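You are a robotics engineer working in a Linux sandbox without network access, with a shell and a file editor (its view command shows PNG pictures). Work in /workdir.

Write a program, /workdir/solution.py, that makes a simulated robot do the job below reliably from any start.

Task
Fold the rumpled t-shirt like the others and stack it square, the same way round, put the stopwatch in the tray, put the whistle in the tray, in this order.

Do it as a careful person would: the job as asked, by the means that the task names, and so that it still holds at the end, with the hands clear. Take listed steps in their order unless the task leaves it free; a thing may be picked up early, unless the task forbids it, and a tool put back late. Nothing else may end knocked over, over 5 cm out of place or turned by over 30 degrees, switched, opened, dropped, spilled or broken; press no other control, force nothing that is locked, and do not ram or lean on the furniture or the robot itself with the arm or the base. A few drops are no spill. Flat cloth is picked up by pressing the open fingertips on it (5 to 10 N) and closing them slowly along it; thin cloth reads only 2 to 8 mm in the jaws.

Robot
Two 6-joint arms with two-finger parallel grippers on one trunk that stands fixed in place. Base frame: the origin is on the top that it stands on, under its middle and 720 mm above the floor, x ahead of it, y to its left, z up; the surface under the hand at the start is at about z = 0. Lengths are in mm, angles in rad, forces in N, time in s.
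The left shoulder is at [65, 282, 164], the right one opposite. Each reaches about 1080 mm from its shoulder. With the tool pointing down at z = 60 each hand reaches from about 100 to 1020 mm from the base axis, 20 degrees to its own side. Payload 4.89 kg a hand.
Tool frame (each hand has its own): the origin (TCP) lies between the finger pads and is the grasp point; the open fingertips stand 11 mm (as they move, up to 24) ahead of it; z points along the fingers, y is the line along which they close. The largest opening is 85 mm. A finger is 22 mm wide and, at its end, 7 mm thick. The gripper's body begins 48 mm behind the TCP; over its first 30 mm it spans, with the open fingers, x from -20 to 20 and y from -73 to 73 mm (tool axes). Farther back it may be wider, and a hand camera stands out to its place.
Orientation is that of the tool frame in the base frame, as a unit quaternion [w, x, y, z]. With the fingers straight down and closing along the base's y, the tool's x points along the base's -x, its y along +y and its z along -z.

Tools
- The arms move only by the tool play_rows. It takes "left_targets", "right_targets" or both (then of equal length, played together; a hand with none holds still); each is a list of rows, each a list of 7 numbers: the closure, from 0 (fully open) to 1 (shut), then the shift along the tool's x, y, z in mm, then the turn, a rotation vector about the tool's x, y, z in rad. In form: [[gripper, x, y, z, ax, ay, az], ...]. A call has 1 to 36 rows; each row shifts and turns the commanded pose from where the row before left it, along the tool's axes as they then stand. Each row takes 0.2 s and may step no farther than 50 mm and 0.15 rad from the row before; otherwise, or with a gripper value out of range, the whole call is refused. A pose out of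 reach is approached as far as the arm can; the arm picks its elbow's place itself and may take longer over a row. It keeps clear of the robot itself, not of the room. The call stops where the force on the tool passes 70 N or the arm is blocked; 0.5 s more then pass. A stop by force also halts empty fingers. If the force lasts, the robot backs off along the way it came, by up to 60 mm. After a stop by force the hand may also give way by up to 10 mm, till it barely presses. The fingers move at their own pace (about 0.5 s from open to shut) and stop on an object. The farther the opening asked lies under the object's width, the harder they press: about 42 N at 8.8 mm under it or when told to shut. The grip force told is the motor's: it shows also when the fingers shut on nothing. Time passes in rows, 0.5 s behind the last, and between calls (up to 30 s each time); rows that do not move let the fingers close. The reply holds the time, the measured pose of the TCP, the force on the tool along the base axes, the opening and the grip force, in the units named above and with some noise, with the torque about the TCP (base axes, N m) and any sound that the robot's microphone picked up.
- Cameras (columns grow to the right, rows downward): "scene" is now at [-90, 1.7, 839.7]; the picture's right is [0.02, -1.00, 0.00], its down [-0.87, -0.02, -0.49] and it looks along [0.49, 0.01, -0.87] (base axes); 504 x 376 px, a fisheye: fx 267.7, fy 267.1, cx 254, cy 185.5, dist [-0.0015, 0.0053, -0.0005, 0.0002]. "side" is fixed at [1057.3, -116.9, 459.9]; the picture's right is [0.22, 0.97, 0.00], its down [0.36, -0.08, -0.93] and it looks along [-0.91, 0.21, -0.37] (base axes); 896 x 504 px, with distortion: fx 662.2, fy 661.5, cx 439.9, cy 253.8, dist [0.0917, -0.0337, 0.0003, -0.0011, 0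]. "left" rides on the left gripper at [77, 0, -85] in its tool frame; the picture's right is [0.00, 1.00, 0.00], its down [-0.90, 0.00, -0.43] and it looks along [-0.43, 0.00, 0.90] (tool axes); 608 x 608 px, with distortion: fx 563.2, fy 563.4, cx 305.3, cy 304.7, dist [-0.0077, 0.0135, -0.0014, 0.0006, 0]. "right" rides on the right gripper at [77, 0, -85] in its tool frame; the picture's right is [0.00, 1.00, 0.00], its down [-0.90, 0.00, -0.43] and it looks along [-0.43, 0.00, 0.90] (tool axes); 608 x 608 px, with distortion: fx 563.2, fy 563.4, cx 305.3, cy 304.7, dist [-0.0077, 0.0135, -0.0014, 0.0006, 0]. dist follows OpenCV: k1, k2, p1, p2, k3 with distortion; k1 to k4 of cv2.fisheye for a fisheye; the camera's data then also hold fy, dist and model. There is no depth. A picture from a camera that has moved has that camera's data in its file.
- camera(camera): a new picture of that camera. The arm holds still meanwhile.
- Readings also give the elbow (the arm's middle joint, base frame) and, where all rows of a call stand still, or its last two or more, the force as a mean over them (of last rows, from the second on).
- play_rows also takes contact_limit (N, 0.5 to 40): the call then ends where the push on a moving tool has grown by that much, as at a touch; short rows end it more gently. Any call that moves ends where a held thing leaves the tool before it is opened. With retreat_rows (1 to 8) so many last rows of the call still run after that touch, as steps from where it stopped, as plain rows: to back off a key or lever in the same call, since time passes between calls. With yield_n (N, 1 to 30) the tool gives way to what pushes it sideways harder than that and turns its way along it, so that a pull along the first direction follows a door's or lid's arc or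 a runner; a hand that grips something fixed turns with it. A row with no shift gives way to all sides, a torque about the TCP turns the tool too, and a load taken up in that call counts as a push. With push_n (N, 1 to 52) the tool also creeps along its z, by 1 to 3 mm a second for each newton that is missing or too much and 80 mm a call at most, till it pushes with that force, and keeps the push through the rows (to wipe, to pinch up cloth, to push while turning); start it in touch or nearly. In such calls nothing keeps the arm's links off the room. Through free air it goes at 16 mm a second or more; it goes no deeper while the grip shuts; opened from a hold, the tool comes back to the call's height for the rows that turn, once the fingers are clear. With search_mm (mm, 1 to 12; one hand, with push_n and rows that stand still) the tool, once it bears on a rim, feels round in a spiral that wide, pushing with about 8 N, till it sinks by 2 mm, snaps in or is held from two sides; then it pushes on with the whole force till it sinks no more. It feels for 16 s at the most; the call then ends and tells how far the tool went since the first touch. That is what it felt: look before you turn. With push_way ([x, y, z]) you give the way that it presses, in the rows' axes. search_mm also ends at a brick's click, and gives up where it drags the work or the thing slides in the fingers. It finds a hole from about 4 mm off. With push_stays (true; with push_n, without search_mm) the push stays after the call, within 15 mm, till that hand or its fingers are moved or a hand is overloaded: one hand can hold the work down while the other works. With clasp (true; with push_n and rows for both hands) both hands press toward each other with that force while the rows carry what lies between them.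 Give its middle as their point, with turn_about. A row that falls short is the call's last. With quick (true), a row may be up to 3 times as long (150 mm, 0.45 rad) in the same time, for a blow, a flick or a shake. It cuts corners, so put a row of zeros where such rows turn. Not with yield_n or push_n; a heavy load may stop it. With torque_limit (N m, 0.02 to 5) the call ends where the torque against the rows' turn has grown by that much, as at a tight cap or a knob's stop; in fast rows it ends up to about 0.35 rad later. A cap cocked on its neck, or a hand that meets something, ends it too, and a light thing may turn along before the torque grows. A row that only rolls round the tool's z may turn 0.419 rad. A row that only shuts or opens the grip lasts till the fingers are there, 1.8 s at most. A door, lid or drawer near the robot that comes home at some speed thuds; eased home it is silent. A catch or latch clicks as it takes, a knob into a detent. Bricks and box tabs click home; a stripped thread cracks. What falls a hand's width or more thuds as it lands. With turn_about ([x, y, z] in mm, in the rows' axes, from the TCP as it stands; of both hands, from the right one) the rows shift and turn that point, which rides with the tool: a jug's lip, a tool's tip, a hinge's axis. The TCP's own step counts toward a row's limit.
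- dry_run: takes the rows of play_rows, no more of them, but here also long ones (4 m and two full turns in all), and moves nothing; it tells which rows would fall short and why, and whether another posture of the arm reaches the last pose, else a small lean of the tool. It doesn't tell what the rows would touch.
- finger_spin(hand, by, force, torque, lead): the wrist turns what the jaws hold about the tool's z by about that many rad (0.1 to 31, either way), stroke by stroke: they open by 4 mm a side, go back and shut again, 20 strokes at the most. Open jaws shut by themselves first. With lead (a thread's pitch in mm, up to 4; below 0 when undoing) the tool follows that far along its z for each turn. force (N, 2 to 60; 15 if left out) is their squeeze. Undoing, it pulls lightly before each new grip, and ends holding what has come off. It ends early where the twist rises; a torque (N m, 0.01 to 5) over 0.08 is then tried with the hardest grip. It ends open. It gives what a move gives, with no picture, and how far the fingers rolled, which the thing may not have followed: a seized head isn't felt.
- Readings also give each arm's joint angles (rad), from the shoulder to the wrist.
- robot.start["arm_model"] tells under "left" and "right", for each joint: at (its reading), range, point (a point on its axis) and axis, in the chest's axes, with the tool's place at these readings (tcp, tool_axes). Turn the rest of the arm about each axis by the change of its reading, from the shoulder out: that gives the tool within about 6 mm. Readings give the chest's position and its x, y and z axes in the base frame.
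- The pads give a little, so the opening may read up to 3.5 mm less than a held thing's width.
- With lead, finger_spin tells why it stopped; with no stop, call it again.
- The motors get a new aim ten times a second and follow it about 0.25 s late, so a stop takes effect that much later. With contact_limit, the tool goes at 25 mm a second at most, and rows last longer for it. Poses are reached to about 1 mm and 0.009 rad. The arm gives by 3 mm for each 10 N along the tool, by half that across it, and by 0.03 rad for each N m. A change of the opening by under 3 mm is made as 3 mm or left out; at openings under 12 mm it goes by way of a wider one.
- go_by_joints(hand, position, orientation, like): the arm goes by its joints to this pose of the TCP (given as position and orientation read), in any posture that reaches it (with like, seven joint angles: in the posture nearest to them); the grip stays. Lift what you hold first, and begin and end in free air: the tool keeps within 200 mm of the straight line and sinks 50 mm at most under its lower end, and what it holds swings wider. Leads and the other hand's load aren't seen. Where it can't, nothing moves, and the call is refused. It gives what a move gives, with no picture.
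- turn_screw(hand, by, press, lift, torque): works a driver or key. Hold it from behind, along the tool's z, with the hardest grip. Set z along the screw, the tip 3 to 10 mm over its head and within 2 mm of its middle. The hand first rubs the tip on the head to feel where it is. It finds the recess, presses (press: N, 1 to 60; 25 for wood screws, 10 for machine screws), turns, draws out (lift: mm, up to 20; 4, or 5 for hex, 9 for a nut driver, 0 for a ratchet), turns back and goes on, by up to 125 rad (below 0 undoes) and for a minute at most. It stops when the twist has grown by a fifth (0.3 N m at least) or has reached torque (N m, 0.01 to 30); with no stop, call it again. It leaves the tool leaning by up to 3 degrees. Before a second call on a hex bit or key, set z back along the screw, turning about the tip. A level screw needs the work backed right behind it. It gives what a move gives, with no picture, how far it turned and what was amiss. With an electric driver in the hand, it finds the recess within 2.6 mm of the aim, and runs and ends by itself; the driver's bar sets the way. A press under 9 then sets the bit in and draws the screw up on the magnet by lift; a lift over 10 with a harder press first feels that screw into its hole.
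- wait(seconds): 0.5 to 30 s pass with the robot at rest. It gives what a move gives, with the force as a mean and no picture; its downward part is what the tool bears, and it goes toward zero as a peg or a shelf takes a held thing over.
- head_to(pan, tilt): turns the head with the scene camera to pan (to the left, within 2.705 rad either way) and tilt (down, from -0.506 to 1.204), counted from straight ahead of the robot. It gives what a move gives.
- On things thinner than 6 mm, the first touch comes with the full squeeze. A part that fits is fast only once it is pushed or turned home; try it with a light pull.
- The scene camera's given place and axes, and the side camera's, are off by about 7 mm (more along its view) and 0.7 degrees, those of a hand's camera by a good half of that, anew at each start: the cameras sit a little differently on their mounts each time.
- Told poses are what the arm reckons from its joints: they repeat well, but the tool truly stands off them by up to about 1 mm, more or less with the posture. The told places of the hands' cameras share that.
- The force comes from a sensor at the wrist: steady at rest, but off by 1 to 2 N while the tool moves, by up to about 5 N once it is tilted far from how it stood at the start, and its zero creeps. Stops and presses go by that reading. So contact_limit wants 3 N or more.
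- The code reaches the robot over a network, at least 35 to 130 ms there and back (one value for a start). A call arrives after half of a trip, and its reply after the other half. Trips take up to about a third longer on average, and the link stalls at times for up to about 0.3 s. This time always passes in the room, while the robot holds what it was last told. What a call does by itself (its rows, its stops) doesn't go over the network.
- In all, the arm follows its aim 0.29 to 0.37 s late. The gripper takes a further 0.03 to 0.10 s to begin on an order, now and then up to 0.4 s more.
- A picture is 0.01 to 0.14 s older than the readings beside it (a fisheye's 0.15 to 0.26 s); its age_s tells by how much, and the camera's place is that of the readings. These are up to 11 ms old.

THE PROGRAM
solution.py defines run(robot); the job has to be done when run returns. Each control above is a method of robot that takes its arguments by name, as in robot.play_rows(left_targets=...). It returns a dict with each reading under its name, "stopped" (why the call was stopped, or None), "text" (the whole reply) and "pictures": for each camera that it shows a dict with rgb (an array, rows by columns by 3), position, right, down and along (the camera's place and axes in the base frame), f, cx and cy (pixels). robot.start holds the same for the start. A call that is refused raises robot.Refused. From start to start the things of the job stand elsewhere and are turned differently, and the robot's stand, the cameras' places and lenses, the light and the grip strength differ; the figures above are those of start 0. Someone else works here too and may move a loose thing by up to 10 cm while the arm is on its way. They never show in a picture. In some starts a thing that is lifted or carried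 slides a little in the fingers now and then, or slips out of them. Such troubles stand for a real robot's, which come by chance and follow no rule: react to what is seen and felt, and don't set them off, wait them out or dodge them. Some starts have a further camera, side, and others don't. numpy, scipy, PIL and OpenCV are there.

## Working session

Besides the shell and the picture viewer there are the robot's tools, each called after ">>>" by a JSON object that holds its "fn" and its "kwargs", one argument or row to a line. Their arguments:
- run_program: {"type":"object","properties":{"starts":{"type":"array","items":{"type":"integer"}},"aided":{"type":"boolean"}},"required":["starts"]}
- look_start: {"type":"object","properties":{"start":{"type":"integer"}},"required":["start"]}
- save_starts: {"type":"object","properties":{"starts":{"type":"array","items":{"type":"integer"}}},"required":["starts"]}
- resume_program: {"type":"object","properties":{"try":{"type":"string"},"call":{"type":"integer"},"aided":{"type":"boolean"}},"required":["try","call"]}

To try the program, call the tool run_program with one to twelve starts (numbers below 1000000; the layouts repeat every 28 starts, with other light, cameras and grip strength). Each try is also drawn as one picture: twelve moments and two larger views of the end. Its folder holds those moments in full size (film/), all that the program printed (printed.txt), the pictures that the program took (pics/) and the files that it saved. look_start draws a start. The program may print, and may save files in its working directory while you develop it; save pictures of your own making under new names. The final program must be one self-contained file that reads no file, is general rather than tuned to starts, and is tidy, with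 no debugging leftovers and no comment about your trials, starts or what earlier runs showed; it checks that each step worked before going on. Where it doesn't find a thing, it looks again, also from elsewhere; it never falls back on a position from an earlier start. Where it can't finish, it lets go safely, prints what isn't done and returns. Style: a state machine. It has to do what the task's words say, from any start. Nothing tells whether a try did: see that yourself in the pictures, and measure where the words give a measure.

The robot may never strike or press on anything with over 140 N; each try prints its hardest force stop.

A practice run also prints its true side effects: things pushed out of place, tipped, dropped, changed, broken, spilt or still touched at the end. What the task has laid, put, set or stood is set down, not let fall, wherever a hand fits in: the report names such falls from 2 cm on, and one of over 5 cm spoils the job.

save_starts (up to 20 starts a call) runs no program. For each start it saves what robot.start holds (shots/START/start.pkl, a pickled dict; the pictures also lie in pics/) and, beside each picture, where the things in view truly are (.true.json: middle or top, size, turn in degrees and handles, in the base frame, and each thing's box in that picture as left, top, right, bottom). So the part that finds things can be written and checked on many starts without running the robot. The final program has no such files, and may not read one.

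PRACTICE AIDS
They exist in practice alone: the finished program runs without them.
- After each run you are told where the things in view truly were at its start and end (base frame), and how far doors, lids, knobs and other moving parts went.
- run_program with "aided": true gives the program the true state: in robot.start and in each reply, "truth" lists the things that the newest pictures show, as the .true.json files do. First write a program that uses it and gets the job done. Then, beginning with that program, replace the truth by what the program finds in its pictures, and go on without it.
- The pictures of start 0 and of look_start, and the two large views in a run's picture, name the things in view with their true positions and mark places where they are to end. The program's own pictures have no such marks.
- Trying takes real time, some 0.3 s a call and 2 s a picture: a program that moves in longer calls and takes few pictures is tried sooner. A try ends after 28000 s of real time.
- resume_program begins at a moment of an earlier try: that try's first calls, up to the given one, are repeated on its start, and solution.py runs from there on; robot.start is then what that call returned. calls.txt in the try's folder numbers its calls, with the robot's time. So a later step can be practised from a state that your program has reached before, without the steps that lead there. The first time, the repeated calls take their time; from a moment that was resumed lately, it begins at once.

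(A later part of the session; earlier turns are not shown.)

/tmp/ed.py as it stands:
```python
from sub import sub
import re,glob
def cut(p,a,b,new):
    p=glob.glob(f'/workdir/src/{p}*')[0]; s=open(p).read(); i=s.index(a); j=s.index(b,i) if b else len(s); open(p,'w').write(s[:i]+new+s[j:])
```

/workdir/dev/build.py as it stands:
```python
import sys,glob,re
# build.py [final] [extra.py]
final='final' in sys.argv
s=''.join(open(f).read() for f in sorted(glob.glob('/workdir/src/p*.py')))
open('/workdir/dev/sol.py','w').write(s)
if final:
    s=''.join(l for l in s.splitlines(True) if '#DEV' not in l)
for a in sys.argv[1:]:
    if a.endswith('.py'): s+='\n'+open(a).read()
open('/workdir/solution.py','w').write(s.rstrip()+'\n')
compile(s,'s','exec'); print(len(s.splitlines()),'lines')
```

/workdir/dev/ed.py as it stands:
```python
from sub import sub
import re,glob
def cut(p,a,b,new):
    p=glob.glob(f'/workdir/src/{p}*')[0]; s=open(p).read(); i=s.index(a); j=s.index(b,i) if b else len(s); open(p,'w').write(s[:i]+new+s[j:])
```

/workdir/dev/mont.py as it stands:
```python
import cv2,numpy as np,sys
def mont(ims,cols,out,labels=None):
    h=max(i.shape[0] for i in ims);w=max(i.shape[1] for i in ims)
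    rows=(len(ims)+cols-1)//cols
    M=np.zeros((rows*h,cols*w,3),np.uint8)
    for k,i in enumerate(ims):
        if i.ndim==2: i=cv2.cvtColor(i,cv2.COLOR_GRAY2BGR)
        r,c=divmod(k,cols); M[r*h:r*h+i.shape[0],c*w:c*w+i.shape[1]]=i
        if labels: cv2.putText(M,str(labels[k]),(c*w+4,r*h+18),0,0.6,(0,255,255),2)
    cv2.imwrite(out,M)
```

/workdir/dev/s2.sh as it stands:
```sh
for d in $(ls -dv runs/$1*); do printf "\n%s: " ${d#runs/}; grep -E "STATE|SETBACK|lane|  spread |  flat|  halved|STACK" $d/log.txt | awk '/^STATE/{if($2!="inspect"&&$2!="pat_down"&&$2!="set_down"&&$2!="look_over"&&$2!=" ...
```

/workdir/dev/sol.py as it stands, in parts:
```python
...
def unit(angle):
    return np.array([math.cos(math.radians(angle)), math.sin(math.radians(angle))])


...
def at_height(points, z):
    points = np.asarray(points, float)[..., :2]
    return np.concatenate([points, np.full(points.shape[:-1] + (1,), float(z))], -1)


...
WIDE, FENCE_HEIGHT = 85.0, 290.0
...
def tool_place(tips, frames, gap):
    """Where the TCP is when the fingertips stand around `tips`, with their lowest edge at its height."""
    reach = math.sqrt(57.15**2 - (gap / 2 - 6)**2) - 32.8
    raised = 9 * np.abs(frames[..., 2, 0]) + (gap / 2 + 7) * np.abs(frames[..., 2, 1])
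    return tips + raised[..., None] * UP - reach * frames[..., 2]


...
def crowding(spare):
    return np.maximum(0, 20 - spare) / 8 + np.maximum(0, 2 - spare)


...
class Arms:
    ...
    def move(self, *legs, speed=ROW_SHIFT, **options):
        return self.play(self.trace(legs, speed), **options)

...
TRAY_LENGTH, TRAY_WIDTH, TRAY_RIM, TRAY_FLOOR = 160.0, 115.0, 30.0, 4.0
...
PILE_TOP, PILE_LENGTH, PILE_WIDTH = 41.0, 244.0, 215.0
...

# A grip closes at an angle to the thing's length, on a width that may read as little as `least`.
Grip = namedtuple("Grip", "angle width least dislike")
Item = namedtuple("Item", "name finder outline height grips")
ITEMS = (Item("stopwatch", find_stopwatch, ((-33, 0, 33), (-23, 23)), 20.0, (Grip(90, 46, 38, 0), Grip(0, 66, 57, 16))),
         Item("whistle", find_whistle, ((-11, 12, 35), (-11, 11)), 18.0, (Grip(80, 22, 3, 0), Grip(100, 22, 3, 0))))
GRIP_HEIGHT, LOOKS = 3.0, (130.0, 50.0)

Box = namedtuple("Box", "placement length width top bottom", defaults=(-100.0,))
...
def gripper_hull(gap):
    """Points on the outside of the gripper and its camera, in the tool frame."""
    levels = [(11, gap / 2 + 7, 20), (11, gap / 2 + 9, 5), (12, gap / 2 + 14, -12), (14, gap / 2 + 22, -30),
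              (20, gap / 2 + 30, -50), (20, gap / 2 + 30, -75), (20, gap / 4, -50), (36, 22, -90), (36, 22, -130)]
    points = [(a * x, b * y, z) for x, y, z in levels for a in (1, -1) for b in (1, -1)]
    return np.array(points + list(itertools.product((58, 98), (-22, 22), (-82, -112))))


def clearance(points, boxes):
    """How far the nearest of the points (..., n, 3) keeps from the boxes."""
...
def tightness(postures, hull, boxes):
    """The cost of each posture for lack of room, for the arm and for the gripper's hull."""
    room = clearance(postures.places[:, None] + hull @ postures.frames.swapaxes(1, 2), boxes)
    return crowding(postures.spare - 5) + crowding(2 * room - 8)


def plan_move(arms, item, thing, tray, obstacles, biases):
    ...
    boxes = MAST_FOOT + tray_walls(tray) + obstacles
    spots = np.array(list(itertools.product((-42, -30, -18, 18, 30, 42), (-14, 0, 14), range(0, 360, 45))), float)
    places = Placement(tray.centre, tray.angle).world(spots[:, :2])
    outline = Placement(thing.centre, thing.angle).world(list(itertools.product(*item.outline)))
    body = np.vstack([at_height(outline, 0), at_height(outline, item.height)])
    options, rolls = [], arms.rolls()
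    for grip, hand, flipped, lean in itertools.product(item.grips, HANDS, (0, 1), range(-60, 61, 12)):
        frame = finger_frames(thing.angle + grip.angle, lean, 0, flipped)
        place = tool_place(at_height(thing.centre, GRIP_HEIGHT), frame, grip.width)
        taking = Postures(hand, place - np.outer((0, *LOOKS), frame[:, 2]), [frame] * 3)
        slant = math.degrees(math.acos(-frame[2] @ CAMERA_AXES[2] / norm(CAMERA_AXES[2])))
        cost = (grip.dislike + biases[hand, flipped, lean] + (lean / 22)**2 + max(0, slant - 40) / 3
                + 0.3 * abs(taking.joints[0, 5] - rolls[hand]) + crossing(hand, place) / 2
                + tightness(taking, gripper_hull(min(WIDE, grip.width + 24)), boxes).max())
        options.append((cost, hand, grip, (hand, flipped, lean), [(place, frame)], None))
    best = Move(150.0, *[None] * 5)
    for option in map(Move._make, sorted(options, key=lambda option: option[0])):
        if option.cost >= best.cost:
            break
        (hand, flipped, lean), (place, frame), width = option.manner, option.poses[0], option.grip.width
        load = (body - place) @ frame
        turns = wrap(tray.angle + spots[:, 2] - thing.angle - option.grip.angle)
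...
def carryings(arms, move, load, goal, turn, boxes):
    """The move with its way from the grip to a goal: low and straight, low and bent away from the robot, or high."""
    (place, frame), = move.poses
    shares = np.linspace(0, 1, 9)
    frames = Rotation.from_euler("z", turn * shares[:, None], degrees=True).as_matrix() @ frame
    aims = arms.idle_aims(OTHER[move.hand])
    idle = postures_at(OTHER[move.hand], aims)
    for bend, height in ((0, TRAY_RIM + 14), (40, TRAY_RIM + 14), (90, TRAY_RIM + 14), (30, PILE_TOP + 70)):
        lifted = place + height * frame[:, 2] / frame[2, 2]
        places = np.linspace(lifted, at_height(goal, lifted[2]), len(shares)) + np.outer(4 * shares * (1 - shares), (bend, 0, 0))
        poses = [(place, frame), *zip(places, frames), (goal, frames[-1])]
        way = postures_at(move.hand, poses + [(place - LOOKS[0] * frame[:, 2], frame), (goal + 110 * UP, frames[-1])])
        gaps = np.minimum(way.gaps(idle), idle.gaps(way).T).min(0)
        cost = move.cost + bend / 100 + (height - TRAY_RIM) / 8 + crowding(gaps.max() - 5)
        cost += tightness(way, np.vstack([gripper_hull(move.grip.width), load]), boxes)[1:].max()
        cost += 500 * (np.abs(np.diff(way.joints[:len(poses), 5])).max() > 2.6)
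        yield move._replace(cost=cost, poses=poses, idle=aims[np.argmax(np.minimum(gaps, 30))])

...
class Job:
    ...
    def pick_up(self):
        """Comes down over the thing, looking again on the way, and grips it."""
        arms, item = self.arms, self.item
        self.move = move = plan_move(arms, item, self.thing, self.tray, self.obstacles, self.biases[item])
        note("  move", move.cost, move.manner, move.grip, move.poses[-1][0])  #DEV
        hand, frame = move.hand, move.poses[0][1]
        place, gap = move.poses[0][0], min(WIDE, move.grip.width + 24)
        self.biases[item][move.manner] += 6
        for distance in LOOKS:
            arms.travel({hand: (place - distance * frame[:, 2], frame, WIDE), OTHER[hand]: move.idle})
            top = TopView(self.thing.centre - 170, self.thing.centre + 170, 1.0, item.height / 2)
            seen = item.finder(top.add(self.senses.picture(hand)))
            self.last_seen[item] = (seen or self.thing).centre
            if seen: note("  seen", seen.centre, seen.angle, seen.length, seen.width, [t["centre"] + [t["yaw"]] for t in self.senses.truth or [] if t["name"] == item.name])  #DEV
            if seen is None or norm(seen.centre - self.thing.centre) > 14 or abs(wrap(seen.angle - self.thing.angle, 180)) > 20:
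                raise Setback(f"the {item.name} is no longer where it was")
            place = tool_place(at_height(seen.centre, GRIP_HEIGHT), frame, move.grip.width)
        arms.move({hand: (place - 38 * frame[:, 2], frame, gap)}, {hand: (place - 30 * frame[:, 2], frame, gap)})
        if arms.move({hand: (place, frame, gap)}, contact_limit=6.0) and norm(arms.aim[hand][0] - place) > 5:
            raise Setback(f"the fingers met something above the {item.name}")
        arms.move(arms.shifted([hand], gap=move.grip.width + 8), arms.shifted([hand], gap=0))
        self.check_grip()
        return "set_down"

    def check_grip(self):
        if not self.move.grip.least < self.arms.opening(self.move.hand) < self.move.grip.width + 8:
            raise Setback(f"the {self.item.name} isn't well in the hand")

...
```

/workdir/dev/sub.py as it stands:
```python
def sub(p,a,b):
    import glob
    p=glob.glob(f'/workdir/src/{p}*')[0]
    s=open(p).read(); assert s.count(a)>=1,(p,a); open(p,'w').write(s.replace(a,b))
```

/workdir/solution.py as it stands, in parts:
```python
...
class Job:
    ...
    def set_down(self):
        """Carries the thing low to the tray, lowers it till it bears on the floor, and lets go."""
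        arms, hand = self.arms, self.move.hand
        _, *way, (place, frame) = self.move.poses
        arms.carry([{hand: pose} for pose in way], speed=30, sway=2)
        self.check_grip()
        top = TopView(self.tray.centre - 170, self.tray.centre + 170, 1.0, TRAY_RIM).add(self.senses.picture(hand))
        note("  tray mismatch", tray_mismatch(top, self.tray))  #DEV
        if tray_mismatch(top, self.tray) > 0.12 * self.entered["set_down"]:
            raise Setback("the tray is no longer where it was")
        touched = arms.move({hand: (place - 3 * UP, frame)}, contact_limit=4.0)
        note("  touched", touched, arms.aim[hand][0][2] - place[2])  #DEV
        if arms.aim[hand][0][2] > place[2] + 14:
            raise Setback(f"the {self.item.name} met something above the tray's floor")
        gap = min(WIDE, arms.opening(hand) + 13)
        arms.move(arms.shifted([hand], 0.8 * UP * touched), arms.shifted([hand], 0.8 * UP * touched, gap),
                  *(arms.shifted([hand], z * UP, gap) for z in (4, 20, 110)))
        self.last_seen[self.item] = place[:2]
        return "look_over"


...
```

View /workdir/v/a.png

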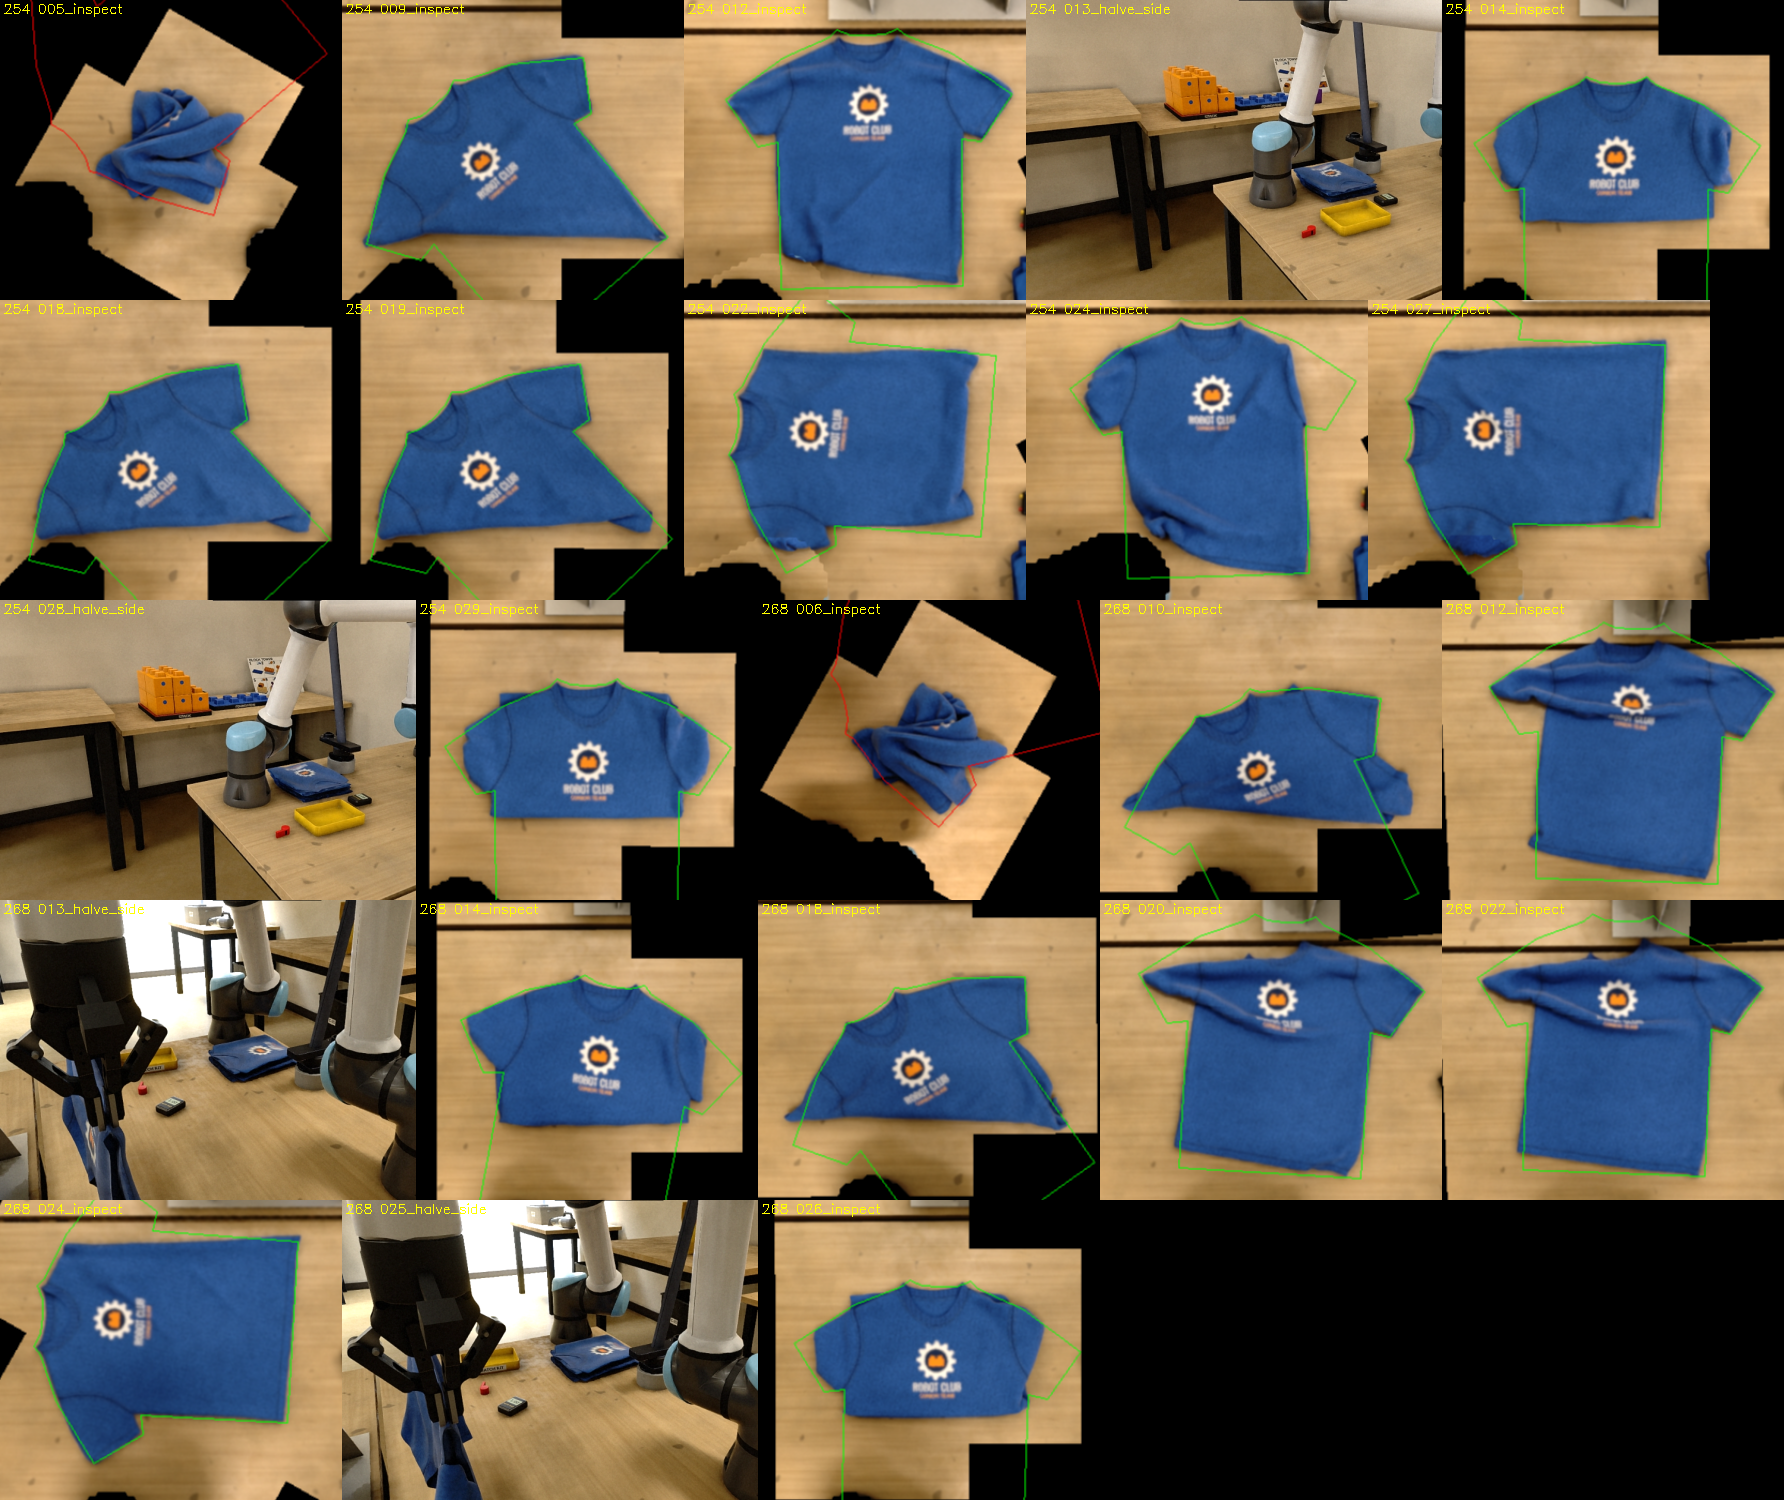

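```bash
cd /workdir && PYTHONPATH=dev:$PYTHONPATH python3 - <<'E'
from ed import *
sub('p5','''# A grip closes at an angle to the thing's length, on a width that may read as little as `least`.
Grip = namedtuple("Grip", "angle width least dislike")
Item = namedtuple("Item", "name finder outline height grips")
ITEMS = (Item("stopwatch", find_stopwatch, ((-33, 0, 33), (-23, 23)), 20.0, (Grip(90, 46, 38, 0), Grip(0, 66, 57, 16))),
         Item("whistle", find_whistle, ((-11, 12, 35), (-11, 11)), 18.0, (Grip(80, 22, 3, 0), Grip(100, 22, 3, 0))))
GRIP_HEIGHT, LOOKS = 3.0, (130.0, 50.0)
''','''# A grip closes at an angle to the thing's length, so far along it, on a width that may read as little as `least`.
Grip = namedtuple("Grip", "angle along width least dislike")
Item = namedtuple("Item", "name finder outline height grips")
ITEMS = (Item("stopwatch", find_stopwatch, ((-33, 0, 33), (-23, 23)), 20.0,
              (Grip(90, 0, 46, 38, 0), Grip(0, 0, 66, 57, 16))),
         Item("whistle", find_whistle, ((-11, 12, 35), (-11, 11)), 18.0,
              (Grip(80, 0, 22, 5, 0), Grip(100, 0, 22, 5, 0), Grip(0, 12, 47, 40, 8))))
GRIP_HEIGHT, CARRY_HEIGHT, LOOKS = 3.0, 48.0, (130.0, 50.0)
NUDGES = np.array([(0, 0)] + [reach * unit(way) for reach in (3, 6) for way in range(0, 360, 30)])
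''')
sub('p5','''    return crowding(postures.spare - 5) + crowding(2 * room - 8)
''','''    return crowding(postures.spare - 5) + crowding(2 * room - 8) + 20 * (room < 1)
''')
sub('p5','''        place = tool_place(at_height(thing.centre, GRIP_HEIGHT), frame, grip.width)
        taking =''','''        closing = np.vstack([gripper_hull(gap) for gap in np.arange(min(WIDE, grip.width + 24), grip.width - 14, -7)])
        nudged = tool_place(at_height(thing.centre + grip.along * unit(thing.angle) + NUDGES, GRIP_HEIGHT), frame, grip.width)
        place = nudged[np.argmax(np.minimum(clearance(nudged[:, None] + closing @ frame.T, boxes), 9))]
        taking =''')
sub('p5','tightness(taking, gripper_hull(min(WIDE, grip.width + 24)), boxes).max())','tightness(taking, closing, boxes).max())')
sub('p5','((0, TRAY_RIM + 14), (40, TRAY_RIM + 14), (90, TRAY_RIM + 14), (30, PILE_TOP + 70))','((0, CARRY_HEIGHT), (40, CARRY_HEIGHT), (90, CARRY_HEIGHT), (30, PILE_TOP + 70))')
sub('p6','place = tool_place(at_height(seen.centre, GRIP_HEIGHT), frame, move.grip.width)','place = move.poses[0][0] + at_height(seen.centre - self.thing.centre, 0)')
sub('p6','self.move.grip.width + 8:','self.move.grip.width + 1.7:')
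E
python3 dev/build.py; sed -n 1,60p dev/fake.py; grep -n "" runs/038_start257/calls.txt | sed -n 95,135p | cut -c1-120;  grep -A22 "STATE spread 68" runs/038_start268/log.txt | cut -c1-200
```

```text
1714 lines
"""A kinematic stand-in for the robot, to catch slips of the pen offline."""
import sys; sys.path.insert(0,'/workdir/dev')
from sol import *
import sol
class Fake:
    class Refused(Exception): pass
    def __init__(s,start):
        s.start=pickle.load(open(f'/workdir/shots/{start}/start.pkl','rb')); s.r=dict(s.start); s.r['stopped']=None; s.r['text']=''
        s.scene=Picture('scene',s.start['pictures']['scene'],Arms(s)); s.worst=200
    def play_rows(s,**k):
        r=dict(s.r); P={}
        n=len(k.get('left_targets') or k['right_targets']); assert n<=36
        for h in HANDS:
            p=np.array(r[h+'_position']); w,x,y,z=r[h+'_orientation']; R=Rotation.from_quat([x,y,z,w]); P[h]=[]
            for row in k.get(h+'_targets',[[None,0,0,0,0,0,0]]*n):
                assert norm(row[1:4])<=50 and norm(row[4:])<=0.15,row
                p=p+R.apply(row[1:4]); R=R*Rotation.from_rotvec(row[4:]); P[h].append((p,R.as_matrix()))
                if row[0] is not None: r[h+'_opening']=max(4,85*(1-row[0]))
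            x,y,z,w=R.as_quat(); r[h+'_position']=p; r[h+'_orientation']=[w,x,y,z]
            low=p[2]-tool_place(np.zeros(3),R.as_matrix(),r[h+'_opening'])[2]
            r[h+'_contact_force']=[0,0,max(0,(2-low)*3.3)]
        a,b=(Postures(h,[x[0] for x in P[h]],[x[1] for x in P[h]]) for h in HANDS)
        w=[a.spare.min(),b.spare.min(),(distances(a.links,b.links)-LINK_RADII[:,None]-LINK_RADII).min()-42]
        if min(w)<0: note('   TIGHT',np.array(w))
        r['time']=round(r['time']+0.2*n+0.7,1); s.r=r; return r
    def head_to(s,pan,tilt):
        s.r=dict(s.r); s.r['head pan, tilt']=[pan,tilt]; return s.r
    def camera(s,camera):
        d=dict(s.start['pictures'][camera])
        if camera in HANDS:
            w,x,y,z=s.r[camera+'_orientation']; M=Rotation.from_quat([x,y,z,w]).as_matrix()
            d['position']=np.array(s.r[camera+'_position'])+M@CAMERA_PLACE; A=CAMERA_AXES@M.T
            d['right'],d['down'],d['along']=A
            u,v=np.meshgrid(np.arange(608),np.arange(608))
            ray=np.stack([(u-d['cx'])/d['f'],(v-d['cy'])/d['f'],u*0+1],-1)@A
            pts=d['position']+ray*((15-d['position'][2])/np.minimum(ray[...,2:],-.01))
            d['rgb']=cv2.remap(s.scene.rgb,s.scene.project(pts)[0],None,1)
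        return {**s.r,'pictures':{camera:d}}
def fake_shirt(job,place,clip=(-999,999)):
    top=TopView((0,-900),(900,900),2.0,5); top.seen[:]=True; top.rgb[:]=WOOD
    q=place.pattern(top.grid[...,:2]); m=top.inside(place.world(PATTERN))&(q[...,1]>clip[0])&(q[...,1]<clip[1])
    if clip[0]==-998: m=m&(q[...,0]<244)|(abs(q[...,1])<171)&(abs(q[...,0]-133)<111)
    if clip[0]==-997: m&=(q-(126,-268))@np.array([.777,-.63])<10
    top.rgb[m]=(30,65,125); d=norm(q-GEAR); top.rgb[(d>20)&(d<35)]=200; top.rgb[(abs(q[...,0]-195)<8)&(abs(q[...,1])<48)]=200
    job.shirt=Shirt(top.blobs(top.blue(),6000)[0]); return job.shirt
if __name__=='__main__':
    import os; os.makedirs('/tmp/f',exist_ok=True); os.chdir('/tmp/f'); os.system('rm -f *')
    for st in sys.argv[1:]:
        note('=====',st)
        j=Job(Fake(int(st)))
        def go(s):
            STATE[0]=s; j.entered[s]+=1; note('STATE',s,j.arms.reading['time']); note(' ->',getattr(j,s)())
        def pretend(c,a,clip=(-999,999)):
            def f(z=5):
                j.senses.view(j.shirt_area,z); return fake_shirt(j,Placement.putting((241,0),np.array(c),a),clip)
            j.look_at_shirt=f; go('inspect')
        try:
            go('survey'); go('inspect'); go('hang_out')
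            r=180-j.collar_way; f=unit(r)
            pretend(j.laying(r,330,0,38).end-30*f+45*unit(r+90),39+r,(-997,999)); go('spread')
95:95 197.2 s play_rows
96:96 200.0 s play_rows
97:97 200.1 s camera
98:98 201.1 s play_rows
99:99 203.1 s play_rows
100:100 205.5 s play_rows
101:101 205.6 s camera
102:102 206.2 s camera
103:103 211.0 s play_rows
104:104 211.0 s camera
105:105 213.6 s play_rows
106:106 213.7 s camera
107:107 216.5 s play_rows
108:108 216.5 s camera
109:109 219.6 s play_rows
110:110 219.6 s camera
111:111 223.7 s play_rows
112:112 223.8 s camera
113:113 225.3 s play_rows
114:114 225.4 s camera
115:115 227.4 s play_rows
116:116 229.3 s play_rows
117:117 235.5 s play_rows
118:118 239.2 s play_rows
119:119 239.3 s camera
120:120 241.6 s play_rows
121:121 243.8 s play_rows
122:122 245.6 s play_rows
123:123 245.7 s camera
124:124 247.5 s play_rows
125:125 247.6 s camera
126:126 249.8 s play_rows
127:127 249.8 s camera
128:128 253.4 s play_rows
129:129 253.5 s camera
130:130 254.9 s play_rows
131:131 255.0 s camera
132:132 256.3 s play_rows
133:133 258.2 s play_rows
134:134 264.4 s play_rows
135:135 266.2 s play_rows
STATE spread 68.2
  edge top [0.0, 2.22]
  edge hem [93.57, 167.32]
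  edge left [0.0, 93.57]
  edge right [0.0, 167.32]
  plan (('left', 1), ('right', 1)) spare 15.35 cost 2.72
  spread top [[303.83, 528.61, 0.0], [460.52, 193.11, 0.0]] from 25.03 ahead 0
  rows 12 t 73.6 | l [302.0, 534.0, 85.0] [-0.3, 0.9, 1.4] 41.6 | r [460.0, 192.0, 83.0] [0.1, 0.1, -0.4] 42.5
  rows 4 t 75.1 | l [302.0, 534.0, 27.0] [-1.0, -0.8, 8.1] 42.5 | r [460.0, 193.0, 24.0] [-0.5, 0.6, 4.1] 42.9
  rows 1 t 76.1 | l [302.0, 534.0, 27.0] [-0.8, -0.6, 8.1] 42.0 | r [461.0, 193.0, 24.0] [-0.7, 0.3, 4.9] 42.9
  rows 8 t 79.4 | l [302.0, 534.0, 30.0] [0.0, 0.5, 2.1] 4.4 | r [461.0, 193.0, 27.0] [-0.3, 0.4, 1.1] 4.0
  rows 18 t 83.8 | l [178.0, 459.0, 475.0] [-0.8, -0.4, -2.6] 4.4 | r [165.0, 88.0, 474.0] [0.0, 0.4, -0.3] 3.5
  rows 1 t 84.7 | l [178.0, 469.0, 475.0] [-0.8, -0.8, -1.6] 4.4 | r [165.0, 78.0, 475.0] [0.1, 1.1, -0.5] 3.5
  rows 1 t 85.6 | l [178.0, 478.0, 475.0] [-0.9, -2.7, -2.7] 4.4 | r [166.0, 69.0, 474.0] [-0.7, 3.5, -0.4] 3.5
  stretch 410.28 [0.4, 0.95, 3.1]
  picture 11 side
  plan (('left', 1), ('right', 1)) spare 35.0 cost 0.69
  rows 20 t 90.6 | l [596.0, 477.0, 33.0] [-0.7, -2.2, 1.6] 4.4 | r [596.0, 71.0, 33.0] [-0.4, 2.4, 0.3] 3.5
  rows 4 t 92.1 | l [626.0, 477.0, 98.0] [-0.1, 0.6, 0.5] 26.4 | r [626.0, 71.0, 96.0] [0.2, 0.8, -0.3] 26.4
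STATE inspect 92.1
  rows 14 t 95.9 | l [337.0, 351.0, 612.0] [1.2, -0.7, 1.2] 85.1 | r [382.0, -66.0, 257.0] [0.3, 0.8, 0.4] 26.4
  picture 12 left
  SHIRT area 153180 box [461.04, 308.09] 512.47 446.84 match 0.56 logo True [698.25, 269.39] -181.6 ([658.0, 281.0, 2.0], 29.0, 0.84)
```

```bash
cd /workdir && grep -h "lane" runs/038_start254/log.txt runs/038_start268/log.txt; grep -A24 "STATE spread 67" runs/038_start254/log.txt | cut -c1-200; grep -A22 "STATE spread 177" runs/038_start254/log.txt | cut -c1-260; for d in runs/0[23]*; do s=${d##*start}; if [ $((s%28)) = 2 -o $((s%28)) = 16 ]; then sh dev/s2.sh ${d#runs/} | cut -c1-330 | tr -d '\n'; echo; fi; done; X1=896 python3 dev/v.py 038 'p01[12]*' 440 254,268
```

```text
  lane 190.0 edge 591.0 side 746.0 {}
  lane 274.0 edge 666.0 side 815.0 {}
STATE spread 67.3
  edge top [0.0, 0.0]
  edge hem [13.54, 141.72]
  edge left [0.0, 13.54]
  edge right [0.0, 141.72]
  plan (('left', 1), ('right', 0)) spare 25.13 cost 5.74
  spread top [[249.24, 477.33, 0.0], [501.65, 187.64, 0.0]] from 41.07 ahead 0
  rows 13 t 72.9 | l [258.0, 467.0, 83.0] [1.1, 2.3, 1.7] 42.0 | r [502.0, 188.0, 82.0] [0.2, 0.1, -0.2] 42.0
  rows 4 t 74.4 | l [259.0, 467.0, 25.0] [-1.4, 2.8, 13.7] 42.8 | r [501.0, 188.0, 24.0] [-0.6, -0.7, 4.8] 42.3
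  rows 1 t 75.2 | l [259.0, 467.0, 26.0] [1.0, 2.0, 7.0] 42.3 | r [502.0, 188.0, 24.0] [-0.8, -0.9, 6.4] 42.8
  rows 8 t 78.4 | l [259.0, 465.0, 29.0] [0.8, 2.1, 1.8] 3.1 | r [501.0, 188.0, 27.0] [-0.4, -0.5, 0.5] 3.1
  rows 20 t 83.3 | l [102.0, 376.0, 475.0] [0.9, 1.8, 0.5] 3.1 | r [90.0, -2.0, 474.0] [0.5, 0.2, -0.6] 3.1
  rows 1 t 84.2 | l [103.0, 386.0, 476.0] [1.4, 0.4, 0.9] 3.1 | r [91.0, -11.0, 473.0] [0.0, 2.0, -0.9] 3.1
  rows 1 t 85.0 | l [103.0, 395.0, 476.0] [0.6, -2.5, 0.4] 3.1 | r [91.0, -21.0, 473.0] [0.1, 3.8, -0.3] 3.1
  stretch 424.23 [-0.8, 0.8, 3.15]
  picture 10 side
  plan (('left', 1), ('right', 0)) spare 28.52 cost 1.07
  rows 20 t 89.8 | l [521.0, 399.0, 32.0] [-0.2, -3.4, 1.9] 3.1 | r [521.0, -19.0, 32.0] [-0.2, 3.6, -0.8] 3.1
  rows 4 t 91.4 | l [551.0, 399.0, 96.0] [0.4, 0.1, 0.8] 26.0 | r [551.0, -20.0, 96.0] [0.3, 0.0, -0.6] 26.3
STATE inspect 91.4
  rows 16 t 95.5 | l [533.0, 499.0, 258.0] [-0.3, 0.1, 0.4] 26.0 | r [221.0, 42.0, 721.0] [1.9, -0.7, -2.1] 84.8
  picture 11 right
  rows 9 t 98.6 | l [201.0, 323.0, 228.0] [0.3, 1.1, 1.3] 85.1 | r [221.0, 42.0, 721.0] [2.1, -0.5, -2.0] 84.8
  picture 12 left
  SHIRT area 162320 box [377.63, 207.41] 510.81 455.44 match 0.75 logo True [603.01, 184.58] 181.12 ([584.0, 185.0, 2.0], 29.0, 0.88)
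STATE spread 177.4
  edge top [0.0, 8.89]
  edge hem [22.7, 147.92]
  edge left [0.0, 22.7]
  edge right [0.0, 147.92]
  plan (('left', 1), ('right', 0)) spare -10.09 cost 24.77
  plan (('right', 0), ('left', 1)) spare 2.79 cost 46.05
  plan (('left', 1), ('right', 0)) spare 20.95 cost 2.45
  spread top [[185.39, 454.11, 0.0], [451.88, 168.12, 0.0]] from 42.98 ahead 90
  routes [-30.0, 0.0] 17
  rows 17 t 187.5 | l [459.0, 161.0, 83.0] [1.6, 1.4, 1.4] 41.7 | r [192.0, 447.0, 84.0] [0.5, -0.3, -1.2] 42.0
  rows 4 t 188.3 | l [459.0, 161.0, 43.0] [0.8, 1.7, 1.5] 41.7 | r [192.0, 447.0, 83.0] [0.7, -0.1, -1.6] 42.0 right hand out of reach, approached as far as the arm can: row 1 (row 1: the arm would meet the robot's body; short by 39.0 mm and 0.0 rad)
  TROUBLE an arm fell short
SETBACK an arm fell short
  rows 6 t 190.2 | l [489.0, 129.0, 134.0] [0.6, 1.4, 0.9] 61.6
  rows 5 t 191.8 | r [222.0, 415.0, 172.0] [1.1, 0.3, -1.9] 61.9
  routes [-77.0, -77.0, -90.0, -90.0, -1.0] 29
  rows 29 t 198.6 | l [513.0, 264.0, 257.0] [0.2, 0.6, 0.5] 61.6 | r [498.0, -614.0, 259.0] [0.0, 0.5, -0.1] 61.9
STATE inspect 198.6
  rows 9 t 201.2 | l [312.0, 183.0, 451.0] [0.9, 1.4, 1.5] 85.1 | r [498.0, -614.0, 259.0] [0.3, 0.4, -0.1] 61.9
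  picture 19 left
  SHIRT area 106700 box [314.5, 214.25] 518.54 321.45 match 0.53 logo True [383.48, 370.88] -136.8 ([374.0, 360.0, 2.0], 29.0, 0.57)
  halved [65.0, 34.0, -10.0, -16.0, -27.0] [238.0, 243.0, 246.0, 251.0, 259.0] turn -34.11 -35.0 creases 0.01
026_start30: lane 199 pick_up@14 pick_up@40 
026_start44: lane 283 pick_up@12 pick_up@37 
027_start16: 
028_start16: !the pile wasn't found! !the pile wasn't found! !the pile wasn't found! 
028_start2: lane 199 (0.21) hang_out@10 (0.67) spread@64 top (0.96) halve@96   halved [16, 3, 10, 8, 7] [249, 252, 251, 249, 250] turn 3 3 stack@123 check_stack@179   STACK [-123, -107] [126, 104] logo [24, 0] -8 fill 0 pick_up@199 pick_up@222 
030_start16: lane 30 (0.2) hang_out@15 (0.7) spread@73 top (0.92) halve@101   halved [11, 6, 8, 6, 9] [244, 245, 245, 245, 244] turn 6 2 stack@127 check_stack@190 !stopped in row 5 (left hand): the arm was blocked ! check_stack@192 !an arm fell short! check_stack@193 !an arm fell short! check_stack@195 !an arm fell short! check_
031_start16: 
032_start72: lane 277 (0.21) hang_out@17 (0.71) spread@74 top (0.97) halve@103   halved [8, 6, 4, 2, 4] [253, 255, 255, 255, 253] turn 0 1 stack@132 check_stack@195   STACK [-121, -112] [134, 104] logo [36, 1] -12 fill 0 unstack@201 !the shirt didn't hang by a corner! check_stack@235   STACK [-120, -111] [106, 93] logo [16, -11]
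033_start58: lane 190 (0.21) hang_out@15 (0.69) spread@63 left (0.86) spread@104 hem (0.96) halve@144   halved [25, 5, 17, 4, 18] [256, 258, 258, 259, 257] turn 1 -0 stack@172 check_stack@231   STACK [-142, -112] [110, 108] logo [-0, -2] 1 fill 0 unstack@237 !the shirt didn't hang by a corner! (0.23) hang_out@272 !the shirt didn
034_start100: lane 286 (0.21) hang_out@15 (0.71) spread@71 top (0.97) halve@99   halved [15, 11, 10, 8, 11] [256, 256, 259, 257, 256] turn 3 1 stack@122 check_stack@184   STACK [-132, -116] [118, 101] logo [13, -19] -3 fill 0 pick_up@201 pick_up@227 
034_start86: lane 190 (0.22) hang_out@15 (0.75) spread@76 top (0.95) halve@105   halved [5, 1, 0, 0, 2] [258, 258, 258, 257, 257] turn 3 -1 stack@128 !no free way for the arms! check_stack@181   STACK [-130, -120] [126, 100] logo [26, -18] 0 fill 0 pick_up@194 pick_up@215 
035_start114: lane 196 (0.2) hang_out@13 (0.71) spread@66 top (0.91) halve@94   halved [26, 1, 16, 3, 30] [261, 262, 261, 260, 262] turn 0 -0 stack@126 check_stack@185   STACK [-122, -112] [140, 102] logo [20, -2] -3 fill 0 pick_up@201 pick_up@222 
035_start128: lane 274 (0.22) hang_out@17 (0.69) spread@75 top (0.97) halve@102   halved [12, 7, 6, 5, 6] [251, 252, 251, 252, 251] turn 1 1 stack@130 check_stack@198   STACK [-119, -111] [131, 102] logo [24, 3] -9 fill 0 pick_up@216 pick_up@240 
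035_start142: lane 199 (0.2) hang_out@16 (0.71) spread@80 top (0.95) halve@109   halved [24, 10, 19, 11, 18] [255, 257, 256, 258, 255] turn 0 0 stack@137 check_stack@199   STACK [-126, -108] [124, 104] logo [13, 0] -2 fill 0 pick_up@215 pick_up@237 
035_start156: lane 274 (0.2) hang_out@16 (0.7) spread@73 top (0.98) halve@101   halved [15, 7, 11, 8, 28] [258, 258, 258, 257, 255] turn 4 2 stack@133 check_stack@195   STACK [-136, -113] [123, 108] logo [7, -5] -0 fill 0 pick_up@212 pick_up@236 
038_start254: lane 190 (0.21) hang_out@15 (0.71) spread@67 top (0.93) halve@98   halved [29, 3, 15, -0, 30] [270, 272, 272, 271, 269] turn 0 2 (0.56) hang_out@126   halved [66, 32, -10, -18, -29] [239, 242, 246, 251, 259] turn -34 -35 (0.61) spread@177 top !an arm fell short!   halved [65, 34, -10, -16, -27] [238, 243, 246, 251,
038_start268: lane 274 (0.21) hang_out@17   halved [69, 35, -6, -11, -24] [216, 215, 214, 215, 216] turn -31 -34 (0.53) spread@68 top (0.87) halve@95   halved [11, -6, 13, 12, 47] [272, 273, 272, 273, 272] turn 11 7 (0.56) hang_out@119   halved [70, 36, -6, -20, -35] [231, 229, 230, 230, 230] turn -37 -36 (0.56) spread@168 top (
4grep: runs/027_start16/log.txt: No such file or directory
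grep: runs/031_start16/log.txt: No such file or directory
```

View /workdir/v/a.png

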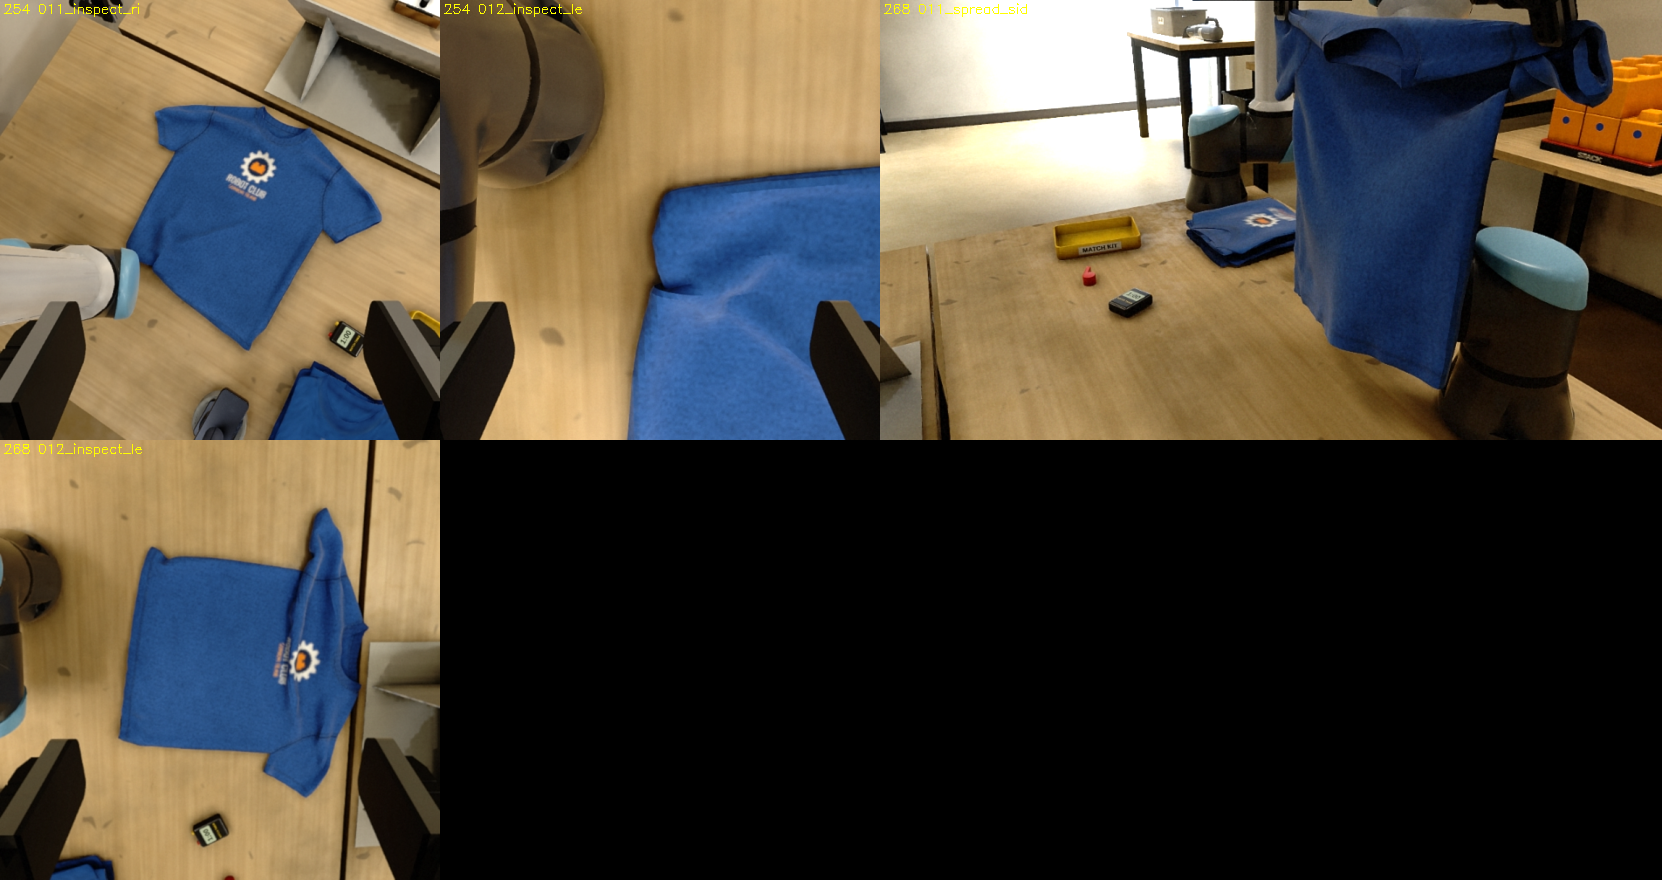

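```bash
cd /workdir && ls dev; grep -l "look_over" dev/*.py | grep -v "sol.py\|fake" | xargs -I{} sh -c 'echo == {}; cat {}'
```

```text
base.py
build.py
dbg1.py
dump.py
e1.py
e2.py
e20.py
e3.py
e4.py
e5.py
e6.py
e7.py
e8.py
e9.py
ed.py
ex.py
fake.py
force.py
hv.py
items.py
kin.py
last.py
lay.py
lib.py
m.py
mont.py
off.py
pat.py
pm.py
r.sh
refit.py
rev.py
s1.py
s2.py
s2.sh
shirt.py
show.py
side.py
sol.py
sp.py
sp2.py
st.py
sub.py
sum.sh
sv.sh
t.py
t1.py
turn.py
v.py
vt.py
wide.py
wide2.py
== dev/force.py
FORCE_SIDE = FORCE_UNSTACK = True
def run(robot):
    job=Job(robot); job.look_over=lambda:"done"; job.run()
== dev/items.py
def run(robot):
    job=Job(robot); job.inspect=lambda:"look_over"; job.undone.remove("t-shirt"); job.run()
== dev/shirt.py
def run(robot):
    job=Job(robot); job.look_over=lambda:"done"; job.run()
== dev/vt.py
"""vt.py NAME STRENGTH [runs]: finder test on saved close pictures with colour distortion"""
import sys,os; sys.path.insert(0,'/workdir/dev')
from off import *
name,S=sys.argv[1],float(sys.argv[2]); rng=np.random.default_rng(int(os.environ.get('SEED',0)))
def aug(rgb):
    x=rgb.astype(np.float32)/255
    x=x*np.exp(rng.uniform(-1,1,3)*[.08,.04,.1]*S)*np.exp(rng.uniform(-.25,.2)*S)
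    m=x.mean(-1,keepdims=True); x=m+(x-m)*np.exp(rng.uniform(-.2,.2)*S)
    x=np.clip(x,0,1); x=0.5*(x/0.5)**np.exp(rng.uniform(-.18,.18)*S)
    return np.clip(x*255+rng.normal(0,2*S+1e-9,x.shape),0,255).astype(np.uint8)
finder,z,size,key={'tray':(find_tray,30,(170,125),'match'),'whistle':(find_whistle,9,(60,60),'whis'),'stopwatch':(find_stopwatch,10,(80,80),'stop'),'pile':(find_pile,30,(225,255),'fold')}[name]
runs=sys.argv[3].split(',') if len(sys.argv)>3 else ['02[3-9]','0[3-9]?']
E=[];bad=[]
for f in sorted(sum([glob.glob(f'/workdir/runs/{r}_*/p*pkl') for r in runs],[])):
    if 'side' in f or ('scene' in f)!=bool(os.environ.get('SCENE')): continue
    if not any(s in f for s in (('survey','_stack_') if name=='pile' else ('look_over','pick_up','survey'))) or 'check' in f: continue
    d=pickle.load(open(f,'rb')); T=[t for t in d['truth'] or [] if t['name'].startswith(key)]
    if not T: continue
    t=max(T,key=lambda t:t.get('centre',[0,0,0])[2]); c=np.array(t.get('centre') or t['top'])
    p=Picture.__new__(Picture); vars(p).update(d['vars'])
    zz=z+(8 if name in('whistle','stopwatch') and c[2]>12 else 0)
    pts=at_height(rectangle(c[:2],t['yaw'],*size),zz)
    if not (p.project(pts)[1]&p.unblocked(pts)).all() or norm(p.eye[:2]-c[:2])>0.9*p.eye[2]: continue
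    if S: p.rgb=aug(p.rgb)
    R={'tray':255,'pile':450}.get(name,215)
    top=(TopView((-70,-800),(690,800),3.0,15) if 'scene' in f else TopView(c[:2]-R,c[:2]+R,2.0 if name=='pile' else 1.0,zz)).add(p)
    tr=[x for x in d['truth'] if x['name'].startswith('match')]
    if zz!=z and tr: top.seen&=top.inside(rectangle(tr[0]['top'][:2],tr[0]['yaw'],160,115))
    b=finder(top)
    e=(999,0,0,0) if b is None else (norm(b.centre-c[:2]),abs(wrap(b.angle-t['yaw'],90)),b.length,b.width)
    E.append(e)
    if e[0]>(20 if name=='whistle' else 12)+15*('scene' in f) or e[1]>(20 if name=='whistle' else 7) and 'scene' not in f:
        im=img(top)
        if b: cv2.polylines(im,[top.cells(b.outline)],True,(255,0,0))
        w=int(2.2*size[0]/top.step); im=cv2.resize(cv2.getRectSubPix(im,(w,w),tuple(map(float,top.cells(c)))),(200,200))
        cv2.putText(im,f[14:].replace('start','')[:12]+' %d %d'%e[:2],(3,13),0,0.4,(0,255,255),1); bad.append(im)
E=np.array(E); ok=E[E[:,0]<999]
print(name,S,'n',len(E),'missed',len(E)-len(ok),'bad',len(bad),'pct 2/50/98',np.percentile(ok,(2,50,98),axis=0).T.round(1).tolist())
if bad: mont(bad[::max(1,len(bad)//16)][:16],8,'/workdir/v/a.png')
```

```bash
cd /workdir && PYTHONPATH=dev:$PYTHONPATH python3 - <<'E'
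from ed import *
sub('p6','> place[2] + 14:','> place[2] + 16:')
E
python3 dev/build.py dev/items.py; grep -n "NUDGES\|CARRY_HEIGHT" solution.py | cut -c1-140
```

```text
1717 lines
1175:GRIP_HEIGHT, CARRY_HEIGHT, LOOKS = 3.0, 48.0, (130.0, 50.0)
1176:NUDGES = np.array([(0, 0)] + [reach * unit(way) for reach in (3, 6) for way in range(0, 360, 30)])
1226:        nudged = tool_place(at_height(thing.centre + grip.along * unit(thing.angle) + NUDGES, GRIP_HEIGHT), frame, grip.width)
1261:    for bend, height in ((0, CARRY_HEIGHT), (40, CARRY_HEIGHT), (90, CARRY_HEIGHT), (30, PILE_TOP + 70)):
```

>>> {"fn": "resume_program", "kwargs": {
  "try": "038_start257",
  "call": 99,
  "aided": true
}}

```text
start 257: the program ran to its end; ended at 313 s after 75 calls; force stops 0; side effects: none; picture: runs/039_start257/film.png
truly, at the start (base frame, mm): rumpled team t-shirt middle [355.0, -300.0, 26.0], its own corners (two of the hem, then the upper outer ends) [[404.0, -267.0, 6.0], [388.0, -318.0, 2.0], [339.0, -269.0, 1.0], [385.0, -443.0, 7.0]], the middle of its top edge [323.0, -346.0, 2.0], 20% lying open; stopwatch middle [248.0, 47.0, 10.0], turned 105.0 degrees; match tray top [208.0, 265.0, 4.0], turned 180.0 degrees; whistle middle [189.0, 383.0, 9.0], turned 165.0 degrees; folded team t-shirt middle [527.0, 107.0, 31.0], turned 88.0 degrees; folded team t-shirt middle [518.0, 106.0, 10.0], turned 85.0 degrees; tray middle [208.0, 265.0, 15.0], turned 180.0 degrees
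truly, at the end (base frame, mm): rumpled team t-shirt middle [537.0, 107.0, 52.0], its own corners (two of the hem, then the upper outer ends) [[420.0, 70.0, 44.0], [429.0, 135.0, 43.0], [507.0, 71.0, 42.0], [518.0, 110.0, 62.0]], the middle of its top edge [414.0, 108.0, 46.0], 28% lying open; stopwatch middle [249.0, 283.0, 14.0], turned 95.0 degrees; match tray top [204.0, 299.0, 4.0], turned -171.0 degrees; whistle middle [189.0, 383.0, 9.0], turned 165.0 degrees; folded team t-shirt middle [527.0, 107.0, 31.0], turned 88.0 degrees; folded team t-shirt middle [518.0, 106.0, 10.0], turned 85.0 degrees; tray middle [204.0, 299.0, 15.0], turned -171.0 degrees
Setback in survey: the shirt wasn't found
Setback in survey: the shirt wasn't found
Setback in survey: the shirt wasn't found
Not done: the stopwatch isn't in the tray
Not done: the whistle isn't in the tray
```

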